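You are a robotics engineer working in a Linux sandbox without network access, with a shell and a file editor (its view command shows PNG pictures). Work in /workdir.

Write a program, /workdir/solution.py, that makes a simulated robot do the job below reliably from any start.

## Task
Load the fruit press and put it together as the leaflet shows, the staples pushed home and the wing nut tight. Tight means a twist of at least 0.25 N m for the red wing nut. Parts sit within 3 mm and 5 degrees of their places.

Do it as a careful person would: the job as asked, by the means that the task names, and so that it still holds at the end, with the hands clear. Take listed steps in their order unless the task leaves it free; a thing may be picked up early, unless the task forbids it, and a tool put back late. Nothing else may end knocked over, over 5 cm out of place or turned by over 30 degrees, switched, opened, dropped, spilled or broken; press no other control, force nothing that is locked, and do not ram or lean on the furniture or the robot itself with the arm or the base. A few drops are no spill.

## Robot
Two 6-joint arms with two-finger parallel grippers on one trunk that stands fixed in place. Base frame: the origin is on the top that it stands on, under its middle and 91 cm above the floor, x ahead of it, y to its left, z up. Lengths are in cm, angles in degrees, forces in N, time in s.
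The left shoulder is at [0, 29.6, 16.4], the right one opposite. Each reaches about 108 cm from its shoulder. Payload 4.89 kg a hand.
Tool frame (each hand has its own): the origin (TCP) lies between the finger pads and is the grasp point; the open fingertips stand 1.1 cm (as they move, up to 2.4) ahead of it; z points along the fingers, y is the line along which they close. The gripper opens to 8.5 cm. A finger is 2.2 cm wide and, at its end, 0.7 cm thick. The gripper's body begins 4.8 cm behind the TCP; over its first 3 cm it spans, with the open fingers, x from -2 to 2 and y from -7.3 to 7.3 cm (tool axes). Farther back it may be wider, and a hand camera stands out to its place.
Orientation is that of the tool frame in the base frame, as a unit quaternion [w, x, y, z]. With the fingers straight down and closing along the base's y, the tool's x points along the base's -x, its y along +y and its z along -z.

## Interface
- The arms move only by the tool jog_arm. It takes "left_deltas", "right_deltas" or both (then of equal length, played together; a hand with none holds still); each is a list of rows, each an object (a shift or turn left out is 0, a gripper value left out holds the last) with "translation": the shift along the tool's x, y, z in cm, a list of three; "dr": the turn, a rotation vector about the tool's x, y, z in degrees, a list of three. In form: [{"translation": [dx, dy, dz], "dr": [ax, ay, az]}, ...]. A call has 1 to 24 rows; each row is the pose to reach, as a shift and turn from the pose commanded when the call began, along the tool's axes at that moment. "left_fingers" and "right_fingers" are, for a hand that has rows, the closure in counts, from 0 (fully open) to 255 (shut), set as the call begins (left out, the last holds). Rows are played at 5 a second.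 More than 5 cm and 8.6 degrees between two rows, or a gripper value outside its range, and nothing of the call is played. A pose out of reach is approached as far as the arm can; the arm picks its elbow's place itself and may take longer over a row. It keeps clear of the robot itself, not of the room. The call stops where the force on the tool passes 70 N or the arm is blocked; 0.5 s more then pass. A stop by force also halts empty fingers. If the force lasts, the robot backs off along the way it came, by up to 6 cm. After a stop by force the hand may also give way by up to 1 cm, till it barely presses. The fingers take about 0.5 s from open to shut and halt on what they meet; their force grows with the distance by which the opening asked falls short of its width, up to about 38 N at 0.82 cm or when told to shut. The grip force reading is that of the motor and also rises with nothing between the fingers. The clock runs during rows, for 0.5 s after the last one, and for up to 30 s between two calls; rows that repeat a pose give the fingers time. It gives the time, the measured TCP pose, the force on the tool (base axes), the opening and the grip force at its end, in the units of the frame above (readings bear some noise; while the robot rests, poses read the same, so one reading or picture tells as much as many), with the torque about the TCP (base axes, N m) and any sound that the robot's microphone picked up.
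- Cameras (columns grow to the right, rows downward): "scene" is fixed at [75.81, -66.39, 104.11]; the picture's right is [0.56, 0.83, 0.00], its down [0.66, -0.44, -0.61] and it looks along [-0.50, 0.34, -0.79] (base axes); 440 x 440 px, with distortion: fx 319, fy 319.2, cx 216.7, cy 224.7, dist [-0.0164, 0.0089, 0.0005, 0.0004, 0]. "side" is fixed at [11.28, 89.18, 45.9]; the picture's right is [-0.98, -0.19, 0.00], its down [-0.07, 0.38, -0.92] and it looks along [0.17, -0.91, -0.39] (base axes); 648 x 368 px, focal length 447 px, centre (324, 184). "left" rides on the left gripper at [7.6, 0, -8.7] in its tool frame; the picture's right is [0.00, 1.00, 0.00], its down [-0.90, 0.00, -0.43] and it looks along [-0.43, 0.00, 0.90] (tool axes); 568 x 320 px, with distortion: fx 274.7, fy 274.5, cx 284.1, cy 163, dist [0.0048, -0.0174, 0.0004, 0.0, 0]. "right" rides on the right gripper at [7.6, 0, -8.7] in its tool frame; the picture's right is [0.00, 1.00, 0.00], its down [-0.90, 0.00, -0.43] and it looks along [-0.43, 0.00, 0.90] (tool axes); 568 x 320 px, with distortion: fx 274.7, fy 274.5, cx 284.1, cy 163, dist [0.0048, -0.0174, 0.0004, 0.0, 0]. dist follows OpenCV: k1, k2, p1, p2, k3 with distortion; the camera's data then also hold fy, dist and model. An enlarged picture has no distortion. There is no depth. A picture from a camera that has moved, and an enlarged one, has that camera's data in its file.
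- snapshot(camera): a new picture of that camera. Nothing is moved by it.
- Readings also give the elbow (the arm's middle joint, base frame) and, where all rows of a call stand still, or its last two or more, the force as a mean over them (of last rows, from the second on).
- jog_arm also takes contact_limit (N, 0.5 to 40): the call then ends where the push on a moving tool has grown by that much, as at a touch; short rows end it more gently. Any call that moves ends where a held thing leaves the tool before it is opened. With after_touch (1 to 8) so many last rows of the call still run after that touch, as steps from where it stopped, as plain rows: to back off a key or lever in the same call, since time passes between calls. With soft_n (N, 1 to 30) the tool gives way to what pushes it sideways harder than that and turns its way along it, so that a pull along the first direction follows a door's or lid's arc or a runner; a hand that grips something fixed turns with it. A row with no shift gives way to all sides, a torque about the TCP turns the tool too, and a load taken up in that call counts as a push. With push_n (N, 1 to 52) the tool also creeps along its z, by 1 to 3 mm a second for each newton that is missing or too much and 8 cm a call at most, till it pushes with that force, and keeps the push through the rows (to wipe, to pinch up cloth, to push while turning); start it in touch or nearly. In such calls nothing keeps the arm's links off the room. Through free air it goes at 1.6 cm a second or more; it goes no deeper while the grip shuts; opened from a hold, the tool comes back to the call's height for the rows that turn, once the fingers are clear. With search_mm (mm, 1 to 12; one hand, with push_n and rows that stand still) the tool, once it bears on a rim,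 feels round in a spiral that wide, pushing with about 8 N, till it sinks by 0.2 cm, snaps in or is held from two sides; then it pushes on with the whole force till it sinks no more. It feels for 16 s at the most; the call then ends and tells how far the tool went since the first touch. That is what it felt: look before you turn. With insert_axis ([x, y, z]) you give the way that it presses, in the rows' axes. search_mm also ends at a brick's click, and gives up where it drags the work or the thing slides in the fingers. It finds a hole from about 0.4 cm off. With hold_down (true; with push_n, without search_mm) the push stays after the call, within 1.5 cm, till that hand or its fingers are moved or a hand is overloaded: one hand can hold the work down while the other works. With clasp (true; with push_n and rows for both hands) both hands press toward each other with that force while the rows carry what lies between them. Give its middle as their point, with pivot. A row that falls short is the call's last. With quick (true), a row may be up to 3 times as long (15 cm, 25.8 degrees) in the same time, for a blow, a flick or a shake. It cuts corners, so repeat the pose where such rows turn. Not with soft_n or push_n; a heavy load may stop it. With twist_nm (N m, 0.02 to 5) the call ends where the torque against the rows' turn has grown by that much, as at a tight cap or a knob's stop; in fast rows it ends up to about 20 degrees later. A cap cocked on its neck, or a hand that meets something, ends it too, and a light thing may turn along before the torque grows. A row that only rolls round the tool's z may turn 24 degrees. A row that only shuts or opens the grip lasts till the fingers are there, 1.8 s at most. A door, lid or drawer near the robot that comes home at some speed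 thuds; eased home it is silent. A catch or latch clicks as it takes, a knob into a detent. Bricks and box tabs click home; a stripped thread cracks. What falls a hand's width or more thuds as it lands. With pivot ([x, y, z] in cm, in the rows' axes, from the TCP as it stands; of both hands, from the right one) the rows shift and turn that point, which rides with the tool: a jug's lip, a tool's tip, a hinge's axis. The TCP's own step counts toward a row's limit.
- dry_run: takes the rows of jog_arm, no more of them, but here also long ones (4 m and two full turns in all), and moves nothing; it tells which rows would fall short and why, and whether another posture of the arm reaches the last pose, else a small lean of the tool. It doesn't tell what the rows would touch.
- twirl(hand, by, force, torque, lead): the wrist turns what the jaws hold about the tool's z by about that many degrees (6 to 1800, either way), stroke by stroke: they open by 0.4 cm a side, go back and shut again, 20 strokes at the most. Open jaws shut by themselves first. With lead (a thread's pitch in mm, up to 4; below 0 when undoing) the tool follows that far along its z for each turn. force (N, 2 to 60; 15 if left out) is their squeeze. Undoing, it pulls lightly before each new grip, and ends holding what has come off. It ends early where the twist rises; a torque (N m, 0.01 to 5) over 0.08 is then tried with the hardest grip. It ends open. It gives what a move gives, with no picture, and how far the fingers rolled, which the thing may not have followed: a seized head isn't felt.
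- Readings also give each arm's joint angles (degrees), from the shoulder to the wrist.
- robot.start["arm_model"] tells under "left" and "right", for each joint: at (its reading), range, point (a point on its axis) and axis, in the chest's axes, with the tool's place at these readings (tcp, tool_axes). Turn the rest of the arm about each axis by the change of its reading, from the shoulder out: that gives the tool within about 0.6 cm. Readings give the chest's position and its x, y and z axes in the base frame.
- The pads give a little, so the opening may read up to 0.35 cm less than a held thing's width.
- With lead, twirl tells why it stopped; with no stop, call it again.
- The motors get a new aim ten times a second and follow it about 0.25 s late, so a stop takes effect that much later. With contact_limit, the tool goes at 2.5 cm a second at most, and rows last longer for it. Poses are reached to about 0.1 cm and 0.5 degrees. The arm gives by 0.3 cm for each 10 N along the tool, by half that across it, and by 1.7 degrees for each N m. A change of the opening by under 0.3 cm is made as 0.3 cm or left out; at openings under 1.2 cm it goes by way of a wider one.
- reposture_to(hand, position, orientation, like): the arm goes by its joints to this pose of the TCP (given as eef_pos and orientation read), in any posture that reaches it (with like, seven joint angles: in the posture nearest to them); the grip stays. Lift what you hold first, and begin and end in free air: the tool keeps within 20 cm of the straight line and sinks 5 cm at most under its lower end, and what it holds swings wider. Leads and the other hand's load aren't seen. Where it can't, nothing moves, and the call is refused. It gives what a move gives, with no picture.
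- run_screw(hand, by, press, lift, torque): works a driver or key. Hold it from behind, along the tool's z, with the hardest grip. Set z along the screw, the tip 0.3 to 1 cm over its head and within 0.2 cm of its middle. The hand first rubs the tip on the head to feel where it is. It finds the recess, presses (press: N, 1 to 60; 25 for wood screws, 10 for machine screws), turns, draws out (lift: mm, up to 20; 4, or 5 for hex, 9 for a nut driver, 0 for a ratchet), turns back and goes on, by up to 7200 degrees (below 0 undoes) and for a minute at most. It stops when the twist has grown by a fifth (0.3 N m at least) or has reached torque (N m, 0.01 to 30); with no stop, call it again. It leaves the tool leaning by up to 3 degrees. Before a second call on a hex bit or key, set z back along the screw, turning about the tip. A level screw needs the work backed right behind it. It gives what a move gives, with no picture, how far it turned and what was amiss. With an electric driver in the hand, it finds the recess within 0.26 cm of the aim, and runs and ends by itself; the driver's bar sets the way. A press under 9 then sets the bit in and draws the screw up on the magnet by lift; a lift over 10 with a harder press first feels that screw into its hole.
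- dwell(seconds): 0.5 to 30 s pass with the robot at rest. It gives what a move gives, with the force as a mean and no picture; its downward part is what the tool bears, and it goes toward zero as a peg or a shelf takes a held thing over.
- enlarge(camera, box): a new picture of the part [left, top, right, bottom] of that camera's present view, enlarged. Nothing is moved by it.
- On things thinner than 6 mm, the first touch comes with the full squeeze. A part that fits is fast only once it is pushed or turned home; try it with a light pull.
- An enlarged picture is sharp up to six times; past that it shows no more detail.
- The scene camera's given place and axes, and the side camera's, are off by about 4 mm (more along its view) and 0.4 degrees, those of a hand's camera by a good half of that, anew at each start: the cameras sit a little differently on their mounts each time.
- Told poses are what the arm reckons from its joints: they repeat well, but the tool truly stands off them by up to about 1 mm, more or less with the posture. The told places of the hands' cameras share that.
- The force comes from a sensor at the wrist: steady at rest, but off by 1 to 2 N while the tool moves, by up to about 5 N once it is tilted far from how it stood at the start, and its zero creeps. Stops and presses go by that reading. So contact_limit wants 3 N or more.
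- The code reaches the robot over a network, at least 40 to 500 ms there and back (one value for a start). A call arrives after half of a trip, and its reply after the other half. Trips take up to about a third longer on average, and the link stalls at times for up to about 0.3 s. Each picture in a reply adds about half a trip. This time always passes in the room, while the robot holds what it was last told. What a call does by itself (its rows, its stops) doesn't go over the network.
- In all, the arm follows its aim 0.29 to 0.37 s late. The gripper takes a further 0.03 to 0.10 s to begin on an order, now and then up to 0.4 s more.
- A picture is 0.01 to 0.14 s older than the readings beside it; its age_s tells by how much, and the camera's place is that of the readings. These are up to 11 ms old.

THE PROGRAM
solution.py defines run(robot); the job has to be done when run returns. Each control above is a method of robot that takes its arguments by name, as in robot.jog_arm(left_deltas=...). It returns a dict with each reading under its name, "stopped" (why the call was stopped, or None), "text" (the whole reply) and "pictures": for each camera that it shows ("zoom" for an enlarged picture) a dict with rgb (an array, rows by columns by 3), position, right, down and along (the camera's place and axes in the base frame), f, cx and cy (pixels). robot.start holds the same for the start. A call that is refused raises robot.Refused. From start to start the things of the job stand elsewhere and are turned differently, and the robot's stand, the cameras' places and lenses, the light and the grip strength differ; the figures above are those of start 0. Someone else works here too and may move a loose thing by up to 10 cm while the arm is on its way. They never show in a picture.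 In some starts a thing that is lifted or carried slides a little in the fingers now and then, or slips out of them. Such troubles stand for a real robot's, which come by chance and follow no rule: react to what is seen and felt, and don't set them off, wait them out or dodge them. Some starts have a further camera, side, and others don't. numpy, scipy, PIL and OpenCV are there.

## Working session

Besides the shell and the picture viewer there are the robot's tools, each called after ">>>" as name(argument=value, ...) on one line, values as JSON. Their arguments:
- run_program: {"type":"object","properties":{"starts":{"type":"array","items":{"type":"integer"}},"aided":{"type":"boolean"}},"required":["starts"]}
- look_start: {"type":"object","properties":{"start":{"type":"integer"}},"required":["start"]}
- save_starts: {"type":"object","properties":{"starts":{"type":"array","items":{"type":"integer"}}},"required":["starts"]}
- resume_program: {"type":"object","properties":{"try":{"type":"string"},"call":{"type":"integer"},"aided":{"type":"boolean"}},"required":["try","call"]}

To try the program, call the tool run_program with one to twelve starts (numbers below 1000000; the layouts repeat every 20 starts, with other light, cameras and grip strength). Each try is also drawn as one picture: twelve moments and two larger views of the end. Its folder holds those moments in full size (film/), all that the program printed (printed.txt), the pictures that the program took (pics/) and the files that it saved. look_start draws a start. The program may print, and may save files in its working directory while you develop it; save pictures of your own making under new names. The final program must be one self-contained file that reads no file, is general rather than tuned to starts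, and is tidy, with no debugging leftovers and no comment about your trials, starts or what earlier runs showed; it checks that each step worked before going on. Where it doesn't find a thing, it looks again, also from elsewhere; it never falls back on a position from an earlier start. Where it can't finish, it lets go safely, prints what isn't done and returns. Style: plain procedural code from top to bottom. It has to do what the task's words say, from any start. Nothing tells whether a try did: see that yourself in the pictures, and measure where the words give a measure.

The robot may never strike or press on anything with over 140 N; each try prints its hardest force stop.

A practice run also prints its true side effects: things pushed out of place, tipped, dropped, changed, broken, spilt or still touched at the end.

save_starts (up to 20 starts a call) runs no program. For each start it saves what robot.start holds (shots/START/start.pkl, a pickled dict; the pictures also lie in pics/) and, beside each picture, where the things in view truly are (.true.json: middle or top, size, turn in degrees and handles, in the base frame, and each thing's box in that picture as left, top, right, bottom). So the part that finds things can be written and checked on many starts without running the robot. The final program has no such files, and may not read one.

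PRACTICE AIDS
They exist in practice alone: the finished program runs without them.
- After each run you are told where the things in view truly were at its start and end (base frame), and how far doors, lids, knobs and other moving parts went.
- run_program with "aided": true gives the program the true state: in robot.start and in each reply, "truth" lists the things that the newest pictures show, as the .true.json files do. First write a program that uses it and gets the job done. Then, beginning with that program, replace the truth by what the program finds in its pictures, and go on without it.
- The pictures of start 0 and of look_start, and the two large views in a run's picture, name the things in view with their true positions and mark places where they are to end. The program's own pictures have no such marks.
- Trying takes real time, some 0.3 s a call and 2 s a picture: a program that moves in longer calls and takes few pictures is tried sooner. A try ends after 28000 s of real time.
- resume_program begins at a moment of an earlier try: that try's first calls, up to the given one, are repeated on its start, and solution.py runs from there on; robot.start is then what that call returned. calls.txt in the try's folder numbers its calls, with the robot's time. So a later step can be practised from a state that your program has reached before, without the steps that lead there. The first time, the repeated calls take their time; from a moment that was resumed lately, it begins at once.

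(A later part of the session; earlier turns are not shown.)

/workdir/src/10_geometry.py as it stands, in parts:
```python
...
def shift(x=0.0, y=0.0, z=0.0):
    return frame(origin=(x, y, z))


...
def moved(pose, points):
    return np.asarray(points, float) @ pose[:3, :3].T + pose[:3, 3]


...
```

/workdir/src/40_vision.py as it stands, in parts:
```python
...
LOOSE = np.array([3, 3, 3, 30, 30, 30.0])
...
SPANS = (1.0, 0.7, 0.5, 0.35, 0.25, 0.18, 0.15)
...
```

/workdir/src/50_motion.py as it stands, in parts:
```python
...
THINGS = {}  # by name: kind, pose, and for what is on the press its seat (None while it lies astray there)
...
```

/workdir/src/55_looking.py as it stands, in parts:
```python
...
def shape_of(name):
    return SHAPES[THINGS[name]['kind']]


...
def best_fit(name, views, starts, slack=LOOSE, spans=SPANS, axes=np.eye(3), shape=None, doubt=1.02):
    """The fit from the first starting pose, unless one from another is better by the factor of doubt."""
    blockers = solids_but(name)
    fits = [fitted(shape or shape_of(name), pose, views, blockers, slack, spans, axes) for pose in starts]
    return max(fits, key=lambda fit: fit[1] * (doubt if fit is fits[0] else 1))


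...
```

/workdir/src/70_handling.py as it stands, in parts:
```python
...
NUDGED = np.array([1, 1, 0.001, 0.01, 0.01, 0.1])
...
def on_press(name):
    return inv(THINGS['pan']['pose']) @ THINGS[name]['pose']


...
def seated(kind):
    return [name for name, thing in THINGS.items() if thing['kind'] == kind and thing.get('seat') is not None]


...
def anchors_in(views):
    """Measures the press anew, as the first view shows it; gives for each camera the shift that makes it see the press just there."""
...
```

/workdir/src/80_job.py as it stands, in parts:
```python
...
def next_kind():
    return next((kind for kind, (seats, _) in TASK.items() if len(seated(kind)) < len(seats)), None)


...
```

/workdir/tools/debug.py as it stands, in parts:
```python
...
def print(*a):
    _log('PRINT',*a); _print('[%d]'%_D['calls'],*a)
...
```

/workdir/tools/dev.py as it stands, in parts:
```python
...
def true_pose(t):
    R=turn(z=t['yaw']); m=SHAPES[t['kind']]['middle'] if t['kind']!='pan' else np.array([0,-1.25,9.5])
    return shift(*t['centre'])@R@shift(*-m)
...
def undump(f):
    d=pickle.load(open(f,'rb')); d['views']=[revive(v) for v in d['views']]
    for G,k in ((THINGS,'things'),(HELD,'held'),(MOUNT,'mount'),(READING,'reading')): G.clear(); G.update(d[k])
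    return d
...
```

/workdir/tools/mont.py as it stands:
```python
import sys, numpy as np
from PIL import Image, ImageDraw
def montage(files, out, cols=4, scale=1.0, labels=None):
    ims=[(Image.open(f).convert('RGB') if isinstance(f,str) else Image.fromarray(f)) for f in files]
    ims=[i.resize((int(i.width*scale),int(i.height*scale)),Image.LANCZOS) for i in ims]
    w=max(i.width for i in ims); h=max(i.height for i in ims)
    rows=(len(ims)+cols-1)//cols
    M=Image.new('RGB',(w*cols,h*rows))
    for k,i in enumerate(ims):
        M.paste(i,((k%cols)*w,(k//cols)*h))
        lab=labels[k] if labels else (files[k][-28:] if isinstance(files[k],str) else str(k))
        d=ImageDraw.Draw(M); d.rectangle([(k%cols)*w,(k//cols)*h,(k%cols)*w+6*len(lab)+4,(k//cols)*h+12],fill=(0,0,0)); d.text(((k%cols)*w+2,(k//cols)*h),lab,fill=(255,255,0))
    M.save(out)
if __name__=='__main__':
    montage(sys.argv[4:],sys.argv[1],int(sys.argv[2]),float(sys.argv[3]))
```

View /workdir/v/a.png

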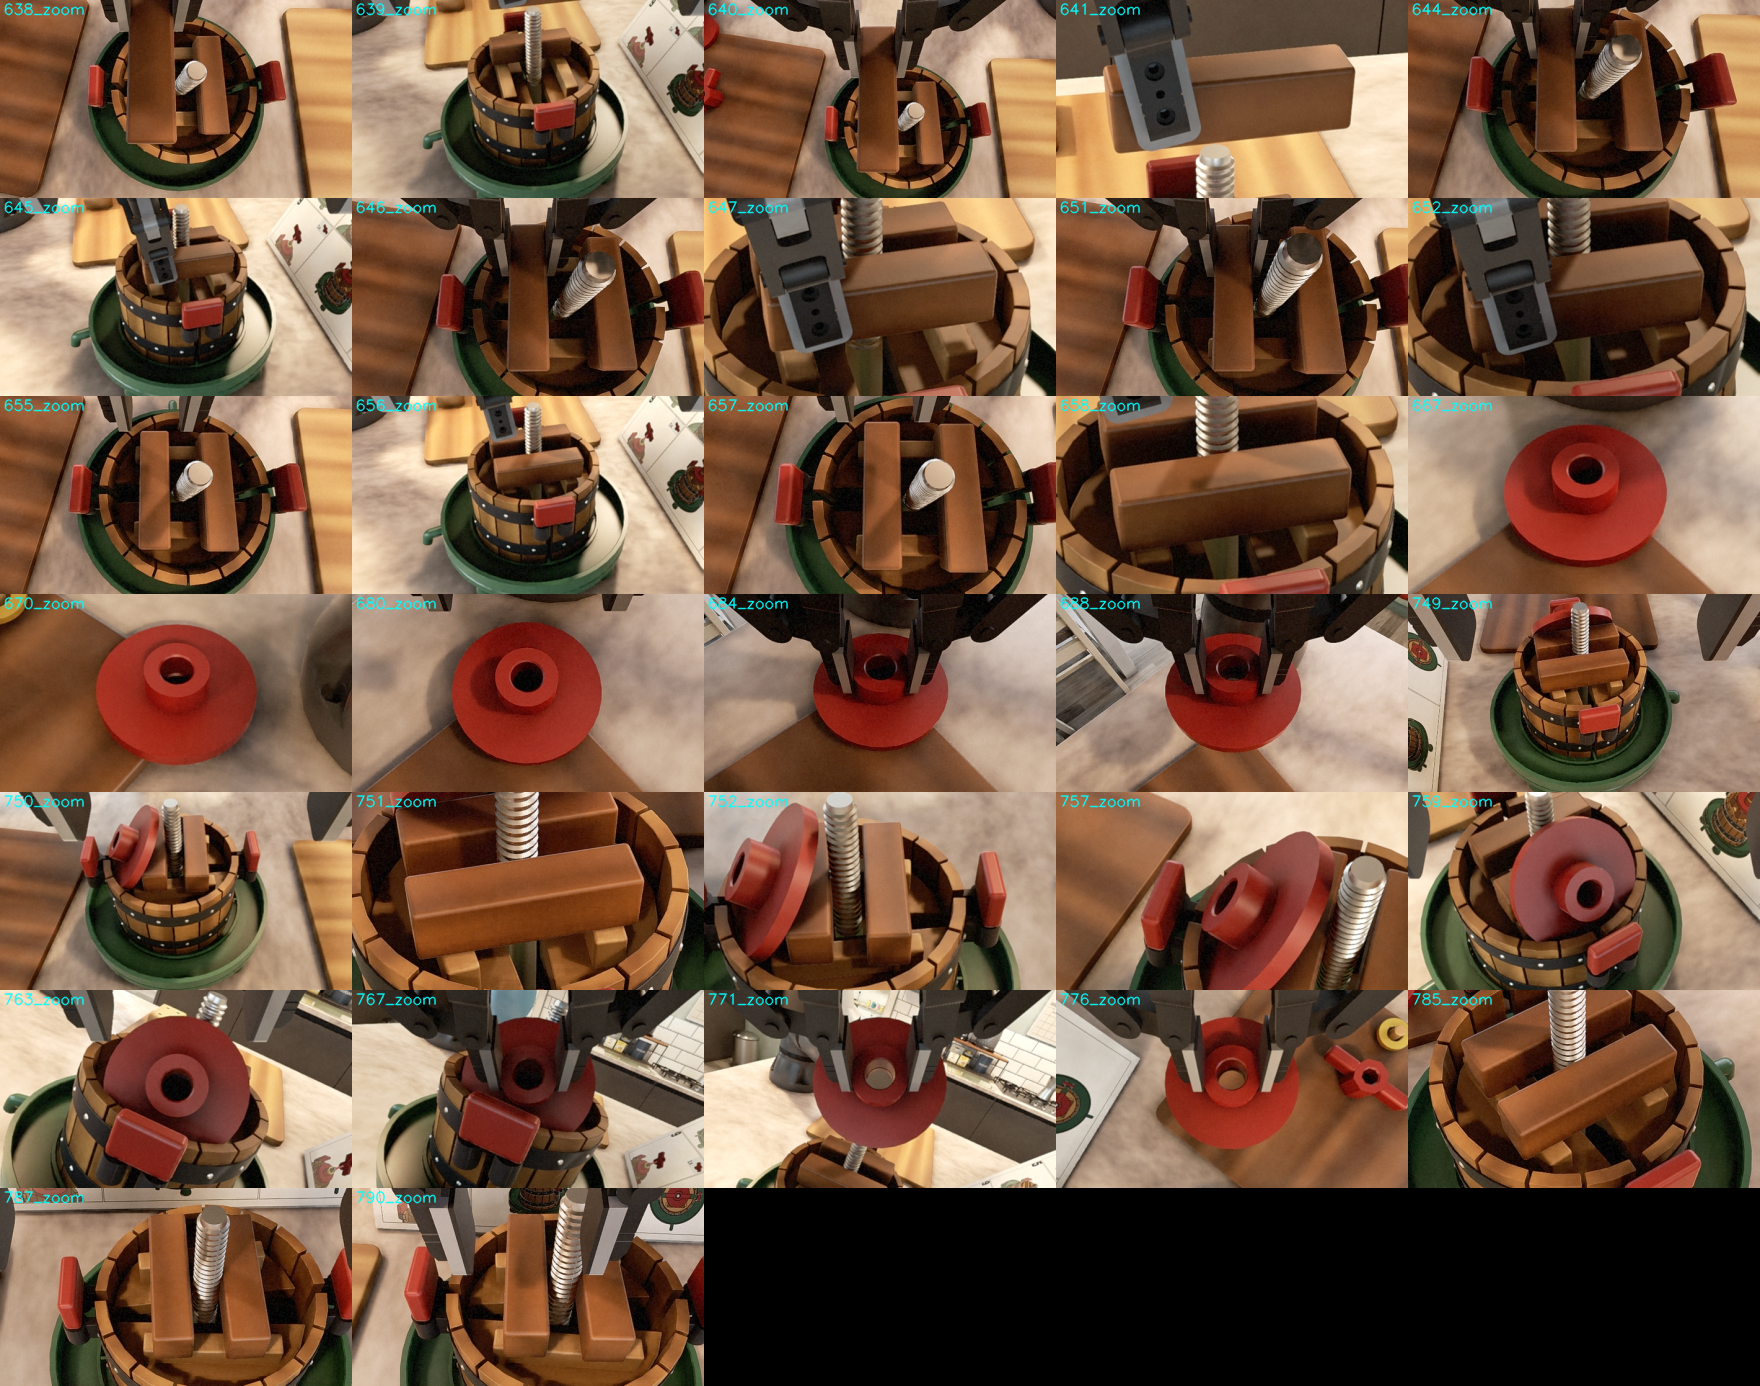

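```bash
cd /workdir; cat > tools/t_refit.py <<'EOF'
"""pan-only refit once the boards are in: shift against the joint fit, also with the believed basket put 0.3 off"""
exec(open('/workdir/tools/dev.py').read())
import copy
def refit(views):
    anchors=anchors_in(views); vs=[{**v,'told':anchors[v['hand']]@v['told']} for v in views]
    before=THINGS['pan']['pose'].copy()
    for n in seated('half'): THINGS[n]['pose']=best_fit(n,vs,[THINGS[n]['pose']],0.1*LOOSE,SPANS[3:])[0]
    THINGS['pan']['pose'],sc=best_fit('pan',vs,[THINGS['pan']['pose']],NUDGED,SPANS[2:])
    return (inv(before)@THINGS['pan']['pose'])[:2,3],sc
off=lambda: np.mean([moved(on_press(n),shape_of(n)['middle']) for n in seated('half')],0)[:2]
rows=[]
for run in sys.argv[1:]:
    for f in sorted(glob.glob(f'runs/{run}/f*_sight_pan.pkl'),key=lambda f:int(f.split('/f')[-1].split('_')[0])):
        d=undump(f)
        if not seated('moon'): continue
        T=d['truth']; hs=[x['centre'] for x in T if x['name']=='press basket half']; pn=[x for x in T if x['name']=='fruit press pan']
        tr=moved(inv(true_pose({**pn[0],'kind':'pan'})),np.mean(hs,0))[:2] if len(hs)==2 and pn else np.full(2,np.nan)
        o0=off(); s,sc=refit(d['views']); o1=off()
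        d=undump(f)
        for n in seated('half'): THINGS[n]['pose']=shift(*0.3*THINGS['pan']['pose'][:3,0])@THINGS[n]['pose']
        refit(d['views']); o2=off(); refit(d['views']); o3=off()
        print(run,f.split('/')[-1][:6],next_kind(),len(d['views']),'true',tr,'was',o0,'now',o1,'pan shift',s,'%.2f'%sc,'| from 0.3 off',o2,o3,flush=True)
EOF
ls runs/027_start13[3-5]/f*sight_pan.pkl 2>/dev/null | wc -l; ls runs/030_start146/f*sight_pan.pkl | wc -l; (OMP_NUM_THREADS=1 python3 tools/t_refit.py 030_start146 029_start136 > /tmp/r1.txt 2>&1 & OMP_NUM_THREADS=1 python3 tools/t_refit.py 029_start138 029_start152 > /tmp/r2.txt 2>&1; wait); cat /tmp/r1.txt /tmp/r2.txt | sed -E 's/ +/ /g; s/\[ /[/g; s/ \]/]/g' | cut -c10-
```

```text
0
25
146 f774_s moon 2 true [0. -0.05] was [0. 0.02] now [-0.03 0.02] pan shift [0.02 0.01] 0.62 | from 0.3 off [-0.03 0.01] [-0.03 0.02]
146 f780_s moon 2 true [0. -0.05] was [0. 0.02] now [-0.02 0.] pan shift [0.01 0.] 0.62 | from 0.3 off [-0.03 0.01] [-0.03 0.01]
146 f793_s moon 2 true [0. -0.05] was [0. 0.02] now [-0.01 0.01] pan shift [0.01 0.] 0.61 | from 0.3 off [0.1 -0.] [-0.02 0.01]
146 f818_s block 2 true [0. -0.05] was [0. 0.02] now [0. 0.05] pan shift [0. 0.01] 0.66 | from 0.3 off [-0.04 0.03] [-0. 0.05]
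146 f824_s block 2 true [0. -0.05] was [0. 0.02] now [-0.03 0.02] pan shift [0.02 0.01] 0.67 | from 0.3 off [-0.04 0.02] [-0.02 0.02]
146 f835_s block 2 true [0. -0.05] was [0. 0.02] now [-0.01 0.04] pan shift [0.01 0.] 0.65 | from 0.3 off [-0.04 0.04] [-0.01 0.04]
146 f860_s block 2 true [0. -0.05] was [0. 0.02] now [-0.01 0.03] pan shift [0.01 0.] 0.64 | from 0.3 off [-0.02 0.02] [-0.01 0.03]
146 f866_s block 2 true [0. -0.05] was [0. 0.02] now [-0.02 0.02] pan shift [0.01 0.] 0.61 | from 0.3 off [0.04 0.06] [-0.01 0.03]
146 f877_s block 2 true [0. -0.05] was [0. 0.02] now [-0.02 0.02] pan shift [0.02 0.] 0.60 | from 0.3 off [0.27 0.08] [-0.01 0.03]
146 f903_s plate 2 true [0. -0.05] was [0. 0.02] now [-0.02 0.01] pan shift [-0. 0.] 0.66 | from 0.3 off [0. 0.01] [-0.01 0.01]
146 f909_s plate 2 true [0. -0.05] was [0. 0.02] now [-0.01 0.02] pan shift [-0.01 0.] 0.65 | from 0.3 off [0.01 0.01] [-0.01 0.01]
146 f920_s plate 2 true [0. -0.05] was [0. 0.02] now [0. 0.01] pan shift [-0.01 0.] 0.66 | from 0.3 off [0.01 0.01] [0.01 0.02]
146 f957_s washer 2 true [0. -0.05] was [0. 0.02] now [-0. 0.01] pan shift [0.02 0.] 0.58 | from 0.3 off [0.33 -0.01] [0.32 -0.02]
146 f963_s washer 2 true [0. -0.05] was [0. 0.02] now [-0.02 0.] pan shift [0.02 0.01] 0.58 | from 0.3 off [0.32 -0.] [0.31 -0.01]
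146 f974_s washer 2 true [0. -0.05] was [0. 0.02] now [-0.01 0.02] pan shift [0.02 0.01] 0.59 | from 0.3 off [0.14 -0.05] [-0.02 0.02]
146 f1009_ nut 2 true [0. -0.05] was [0. 0.02] now [0.01 0.01] pan shift [-0. 0.01] 0.67 | from 0.3 off [0.02 0.] [0.02 0.01]
146 f1015_ nut 2 true [0. -0.05] was [0. 0.02] now [0. 0.01] pan shift [-0. 0.02] 0.65 | from 0.3 off [0.01 0.01] [0.01 0.01]
146 f1144_ nut 2 true [0. -0.05] was [0. 0.02] now [-0.01 -0.] pan shift [0. 0.02] 0.66 | from 0.3 off [-0.01 -0.] [-0. 0.]
136 f669_s moon 2 true [0.09 -0.15] was [0.01 -0.12] now [0.08 -0.11] pan shift [-0.01 0.] 0.63 | from 0.3 off [0.28 -0.09] [0.23 -0.08]
136 f675_s moon 2 true [0.09 -0.15] was [0.01 -0.12] now [0.08 -0.08] pan shift [0. -0.] 0.60 | from 0.3 off [0.2 -0.14] [0.17 -0.12]
136 f688_s moon 2 true [0.09 -0.15] was [0.01 -0.12] now [0.03 -0.09] pan shift [0.01 -0.] 0.61 | from 0.3 off [0.02 -0.08] [0.03 -0.09]
136 f786_s block 2 true [0.09 -0.15] was [0.01 -0.12] now [-0.01 -0.09] pan shift [0.02 -0.01] 0.57 | from 0.3 off [0.17 -0.1] [0.02 -0.09]
136 f792_s block 2 true [0.09 -0.15] was [0.01 -0.12] now [0.03 -0.1] pan shift [0.01 0.01] 0.63 | from 0.3 off [0.13 -0.11] [0.03 -0.12]
136 f837_s block 2 true [0.09 -0.15] was [0.01 -0.12] now [0.02 -0.1] pan shift [0. -0.] 0.69 | from 0.3 off [0.02 -0.09] [0.02 -0.1]
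136 f843_s block 2 true [0.09 -0.15] was [0.01 -0.12] now [0. -0.11] pan shift [0.01 0.] 0.65 | from 0.3 off [0.01 -0.11] [0.01 -0.11]
136 f854_s block 2 true [0.09 -0.15] was [0.01 -0.12] now [0.04 -0.11] pan shift [0.01 0.] 0.62 | from 0.3 off [0.04 -0.11] [0.04 -0.11]
136 f939_s block 2 true [0.09 -0.15] was [0.01 -0.12] now [-0.01 -0.11] pan shift [0.01 0.] 0.66 | from 0.3 off [0. -0.11] [-0.01 -0.11]
136 f970_s block 2 true [0.09 -0.15] was [0.01 -0.12] now [0.03 -0.12] pan shift [0. 0.] 0.67 | from 0.3 off [0.05 -0.14] [0.03 -0.11]
136 f976_s block 2 true [0.09 -0.15] was [0.01 -0.12] now [0.02 -0.12] pan shift [0.01 0.] 0.67 | from 0.3 off [0.02 -0.13] [0.02 -0.11]
136 f987_s block 2 true [0.09 -0.15] was [0.01 -0.12] now [0.02 -0.11] pan shift [0.01 -0.] 0.66 | from 0.3 off [0.02 -0.12] [0.02 -0.11]
136 f1013_ plate 2 true [0.09 -0.15] was [0.01 -0.12] now [0.04 -0.14] pan shift [0.01 0.03] 0.67 | from 0.3 off [0.04 -0.15] [0.05 -0.15]
136 f1019_ plate 2 true [0.09 -0.15] was [0.01 -0.12] now [0.04 -0.13] pan shift [0.01 0.02] 0.65 | from 0.3 off [0.04 -0.13] [0.05 -0.13]
136 f1030_ plate 2 true [0.09 -0.15] was [0.01 -0.12] now [0.04 -0.13] pan shift [0.01 0.02] 0.68 | from 0.3 off [0.04 -0.13] [0.04 -0.13]
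136 f1062_ washer 2 true [0.09 -0.15] was [0.01 -0.12] now [-0.04 -0.09] pan shift [0.04 -0.01] 0.56 | from 0.3 off [-0.03 -0.1] [-0.04 -0.09]
136 f1068_ washer 2 true [0.09 -0.15] was [0.01 -0.12] now [-0.02 -0.09] pan shift [0.03 -0.] 0.54 | from 0.3 off [-0.04 -0.09] [-0.04 -0.08]
136 f1079_ washer 2 true [0.09 -0.15] was [0.01 -0.12] now [-0.02 -0.1] pan shift [0.03 -0.] 0.57 | from 0.3 off [-0.02 -0.09] [-0.02 -0.09]
136 f1168_ nut 2 true [0.09 -0.15] was [0.01 -0.12] now [0.01 -0.08] pan shift [0.01 -0.01] 0.61 | from 0.3 off [0.02 -0.09] [0.02 -0.08]
136 f1197_ nut 2 true [0.09 -0.15] was [0.01 -0.12] now [0.04 -0.08] pan shift [0.01 -0.02] 0.66 | from 0.3 off [0.04 -0.08] [0.04 -0.07]
136 f1203_ nut 2 true [0.09 -0.15] was [0.01 -0.12] now [0.04 -0.07] pan shift [0.01 -0.02] 0.65 | from 0.3 off [0.05 -0.07] [0.04 -0.06]
136 f1313_ nut 2 true [0.09 -0.15] was [0.01 -0.12] now [0.04 -0.07] pan shift [0.01 -0.02] 0.63 | from 0.3 off [0.04 -0.08] [0.04 -0.07]
138 f793_s moon 2 true [-0.15 0.05] was [-0.11 0.01] now [-0.19 -0.04] pan shift [0.02 0.01] 0.70 | from 0.3 off [-0.19 -0.06] [-0.19 -0.04]
138 f799_s moon 2 true [-0.15 0.05] was [-0.11 0.01] now [-0.19 0.02] pan shift [0.04 0.01] 0.71 | from 0.3 off [0.08 -0.04] [-0.19 -0.01]
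138 f812_s moon 2 true [-0.15 0.05] was [-0.11 0.01] now [-0.14 0.03] pan shift [0.02 0.01] 0.68 | from 0.3 off [0.05 -0.02] [-0.15 0.06]
138 f893_s block 2 true [-0.15 0.05] was [-0.11 0.01] now [-0.13 -0.02] pan shift [0.02 0.] 0.60 | from 0.3 off [-0.06 0.1] [-0.1 -0.01]
138 f902_s block 2 true [-0.15 0.05] was [-0.11 0.01] now [-0.11 0.] pan shift [-0. 0.01] 0.67 | from 0.3 off [-0.12 -0.01] [-0.11 -0.]
138 f933_s block 2 true [-0.15 0.05] was [-0.11 0.01] now [-0.15 -0.01] pan shift [0.01 0.] 0.69 | from 0.3 off [-0.13 0.01] [-0.15 -0.01]
138 f939_s block 2 true [-0.15 0.05] was [-0.11 0.01] now [-0.12 -0.01] pan shift [0. 0.01] 0.68 | from 0.3 off [-0.11 -0.02] [-0.11 -0.02]
138 f950_s block 2 true [-0.15 0.05] was [-0.11 0.01] now [-0.13 -0.] pan shift [0.01 -0.] 0.67 | from 0.3 off [-0.12 -0.] [-0.12 -0.]
138 f1032_ block 2 true [-0.15 0.05] was [-0.11 0.01] now [-0.11 -0.02] pan shift [-0.01 0.02] 0.68 | from 0.3 off [-0.09 -0.03] [-0.12 -0.02]
138 f1118_ block 2 true [-0.15 0.05] was [-0.11 0.01] now [-0.11 -0.01] pan shift [-0.01 0.02] 0.68 | from 0.3 off [-0.09 -0.03] [-0.11 -0.01]
138 f1165_ block 2 true [-0.15 0.05] was [-0.11 0.01] now [-0.13 -0.01] pan shift [0.03 0.02] 0.62 | from 0.3 off [0.23 0.07] [0.27 0.07]
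138 f1171_ block 2 true [-0.15 0.05] was [-0.11 0.01] now [-0.13 -0.] pan shift [0.02 0.01] 0.57 | from 0.3 off [0.21 0.06] [0.22 0.06]
138 f1182_ block 2 true [-0.15 0.05] was [-0.11 0.01] now [-0.15 0.] pan shift [0.02 0.02] 0.61 | from 0.3 off [0.21 0.06] [0.22 0.06]
138 f1271_ plate 2 true [-0.15 0.05] was [-0.11 0.01] now [-0.08 -0.02] pan shift [-0.01 0.02] 0.69 | from 0.3 off [-0.07 -0.04] [-0.09 -0.03]
138 f1277_ plate 2 true [-0.15 0.05] was [-0.11 0.01] now [-0.12 -0.04] pan shift [0.01 0.02] 0.64 | from 0.3 off [-0.11 -0.04] [-0.13 -0.04]
138 f1302_ plate 2 true [-0.15 0.05] was [-0.11 0.01] now [-0.12 -0.] pan shift [0. 0.] 0.66 | from 0.3 off [-0.09 -0.01] [-0.11 -0.01]
138 f1308_ plate 2 true [-0.15 0.05] was [-0.11 0.01] now [-0.13 -0.] pan shift [0.01 0.] 0.68 | from 0.3 off [-0.1 -0.01] [-0.12 -0.]
138 f1319_ plate 2 true [-0.15 0.05] was [-0.11 0.01] now [-0.13 -0.] pan shift [0.01 -0.] 0.69 | from 0.3 off [-0.11 -0.01] [-0.12 -0.]
138 f1356_ washer 2 true [-0.15 0.05] was [-0.11 0.01] now [-0.15 -0.03] pan shift [0.04 0.01] 0.63 | from 0.3 off [0.1 0.] [0.09 0.01]
138 f1362_ washer 2 true [-0.15 0.05] was [-0.11 0.01] now [-0.15 -0.02] pan shift [0.03 0.01] 0.61 | from 0.3 off [0.08 0.04] [0.07 0.04]
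138 f1373_ washer 2 true [-0.15 0.05] was [-0.11 0.01] now [-0.14 -0.02] pan shift [0.03 0.01] 0.61 | from 0.3 off [0.08 0.04] [-0.15 -0.02]
138 f1405_ nut 2 true [-0.15 0.05] was [-0.11 0.01] now [-0.14 -0.02] pan shift [0.02 0.] 0.63 | from 0.3 off [0.08 -0.02] [0.04 0.01]
138 f1411_ nut 2 true [-0.15 0.05] was [-0.11 0.01] now [-0.14 -0.01] pan shift [0.02 0.] 0.60 | from 0.3 off [0.09 0.02] [0.08 0.01]
138 f1548_ nut 2 true [-0.15 0.05] was [-0.11 0.01] now [-0.14 0.01] pan shift [0.02 -0.] 0.62 | from 0.3 off [0.05 -0.11] [-0.18 -0.01]
152 f921_s moon 2 true [0.1 0.05] was [0.09 0.14] now [0.1 0.1] pan shift [-0.01 0.02] 0.63 | from 0.3 off [0.11 0.06] [0.1 0.08]
152 f966_s moon 2 true [0.1 0.05] was [0.09 0.14] now [0.13 0.09] pan shift [-0.02 0.02] 0.71 | from 0.3 off [0.14 0.1] [0.15 0.09]
152 f1003_ moon 2 true [0.1 0.05] was [0.09 0.14] now [0.1 0.06] pan shift [-0.02 0.02] 0.66 | from 0.3 off [0.14 0.06] [0.11 0.05]
152 f1009_ moon 2 true [0.1 0.05] was [0.09 0.14] now [0.15 0.06] pan shift [-0.04 0.03] 0.64 | from 0.3 off [0.16 0.07] [0.14 0.05]
152 f1022_ moon 2 true [0.1 0.05] was [0.09 0.14] now [0.09 0.07] pan shift [-0.01 0.03] 0.64 | from 0.3 off [0.11 0.03] [0.09 0.04]
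152 f1052_ block 2 true [0.1 0.05] was [0.09 0.14] now [0.08 0.08] pan shift [0. 0.03] 0.68 | from 0.3 off [0.3 0.09] [0.13 0.05]
152 f1058_ block 2 true [0.1 0.05] was [0.09 0.14] now [0.07 0.06] pan shift [0. 0.04] 0.67 | from 0.3 off [0.07 0.02] [0.06 0.03]
152 f1069_ block 2 true [0.1 0.05] was [0.09 0.14] now [0.08 0.07] pan shift [0. 0.04] 0.69 | from 0.3 off [0.08 0.05] [0.08 0.06]
152 f1098_ block 2 true [0.1 0.05] was [0.09 0.14] now [0.11 0.05] pan shift [-0.01 0.05] 0.68 | from 0.3 off [0.1 -0.05] [0.1 0.04]
152 f1104_ block 2 true [0.1 0.05] was [0.09 0.14] now [0.11 0.08] pan shift [-0.03 0.04] 0.69 | from 0.3 off [0.14 0.05] [0.12 0.06]
152 f1115_ block 2 true [0.1 0.05] was [0.09 0.14] now [0.09 0.08] pan shift [-0.02 0.03] 0.69 | from 0.3 off [0.13 0.07] [0.1 0.08]
152 f1141_ plate 2 true [0.1 0.05] was [0.09 0.14] now [0.11 0.07] pan shift [-0. 0.02] 0.66 | from 0.3 off [0.1 0.06] [0.13 0.07]
152 f1147_ plate 2 true [0.1 0.05] was [0.09 0.14] now [0.1 0.08] pan shift [-0.01 0.02] 0.67 | from 0.3 off [0.11 0.07] [0.11 0.07]
152 f1158_ plate 2 true [0.1 0.05] was [0.09 0.14] now [0.11 0.07] pan shift [-0.01 0.02] 0.68 | from 0.3 off [0.12 0.08] [0.11 0.07]
152 f1189_ washer 2 true [0.1 0.05] was [0.09 0.14] now [0.14 0.11] pan shift [-0.02 0.01] 0.70 | from 0.3 off [0.13 0.14] [0.12 0.1]
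152 f1195_ washer 2 true [0.1 0.05] was [0.09 0.14] now [0.12 0.11] pan shift [-0.02 0.01] 0.69 | from 0.3 off [0.1 0.12] [0.11 0.1]
152 f1206_ washer 2 true [0.1 0.05] was [0.09 0.14] now [0.14 0.12] pan shift [-0.02 0.01] 0.69 | from 0.3 off [0.15 0.11] [0.13 0.09]
152 f1235_ nut 2 true [0.1 0.05] was [0.09 0.14] now [0.01 0.08] pan shift [0.03 0.02] 0.66 | from 0.3 off [0.03 0.09] [-0.01 0.08]
152 f1241_ nut 2 true [0.1 0.05] was [0.09 0.14] now [0.01 0.09] pan shift [0.03 0.01] 0.65 | from 0.3 off [0. 0.09] [-0.03 0.08]
152 f1435_ nut 2 true [0.05 0.1] was [0.09 0.14] now [0.1 0.09] pan shift [0.01 0.02] 0.67 | from 0.3 off [0.1 0.08] [0.1 0.08]
152 f1441_ nut 2 true [0.05 0.1] was [0.09 0.14] now [0.08 0.05] pan shift [-0.02 0.03] 0.63 | from 0.3 off [0.2 0.11] [0.14 0.06]
```

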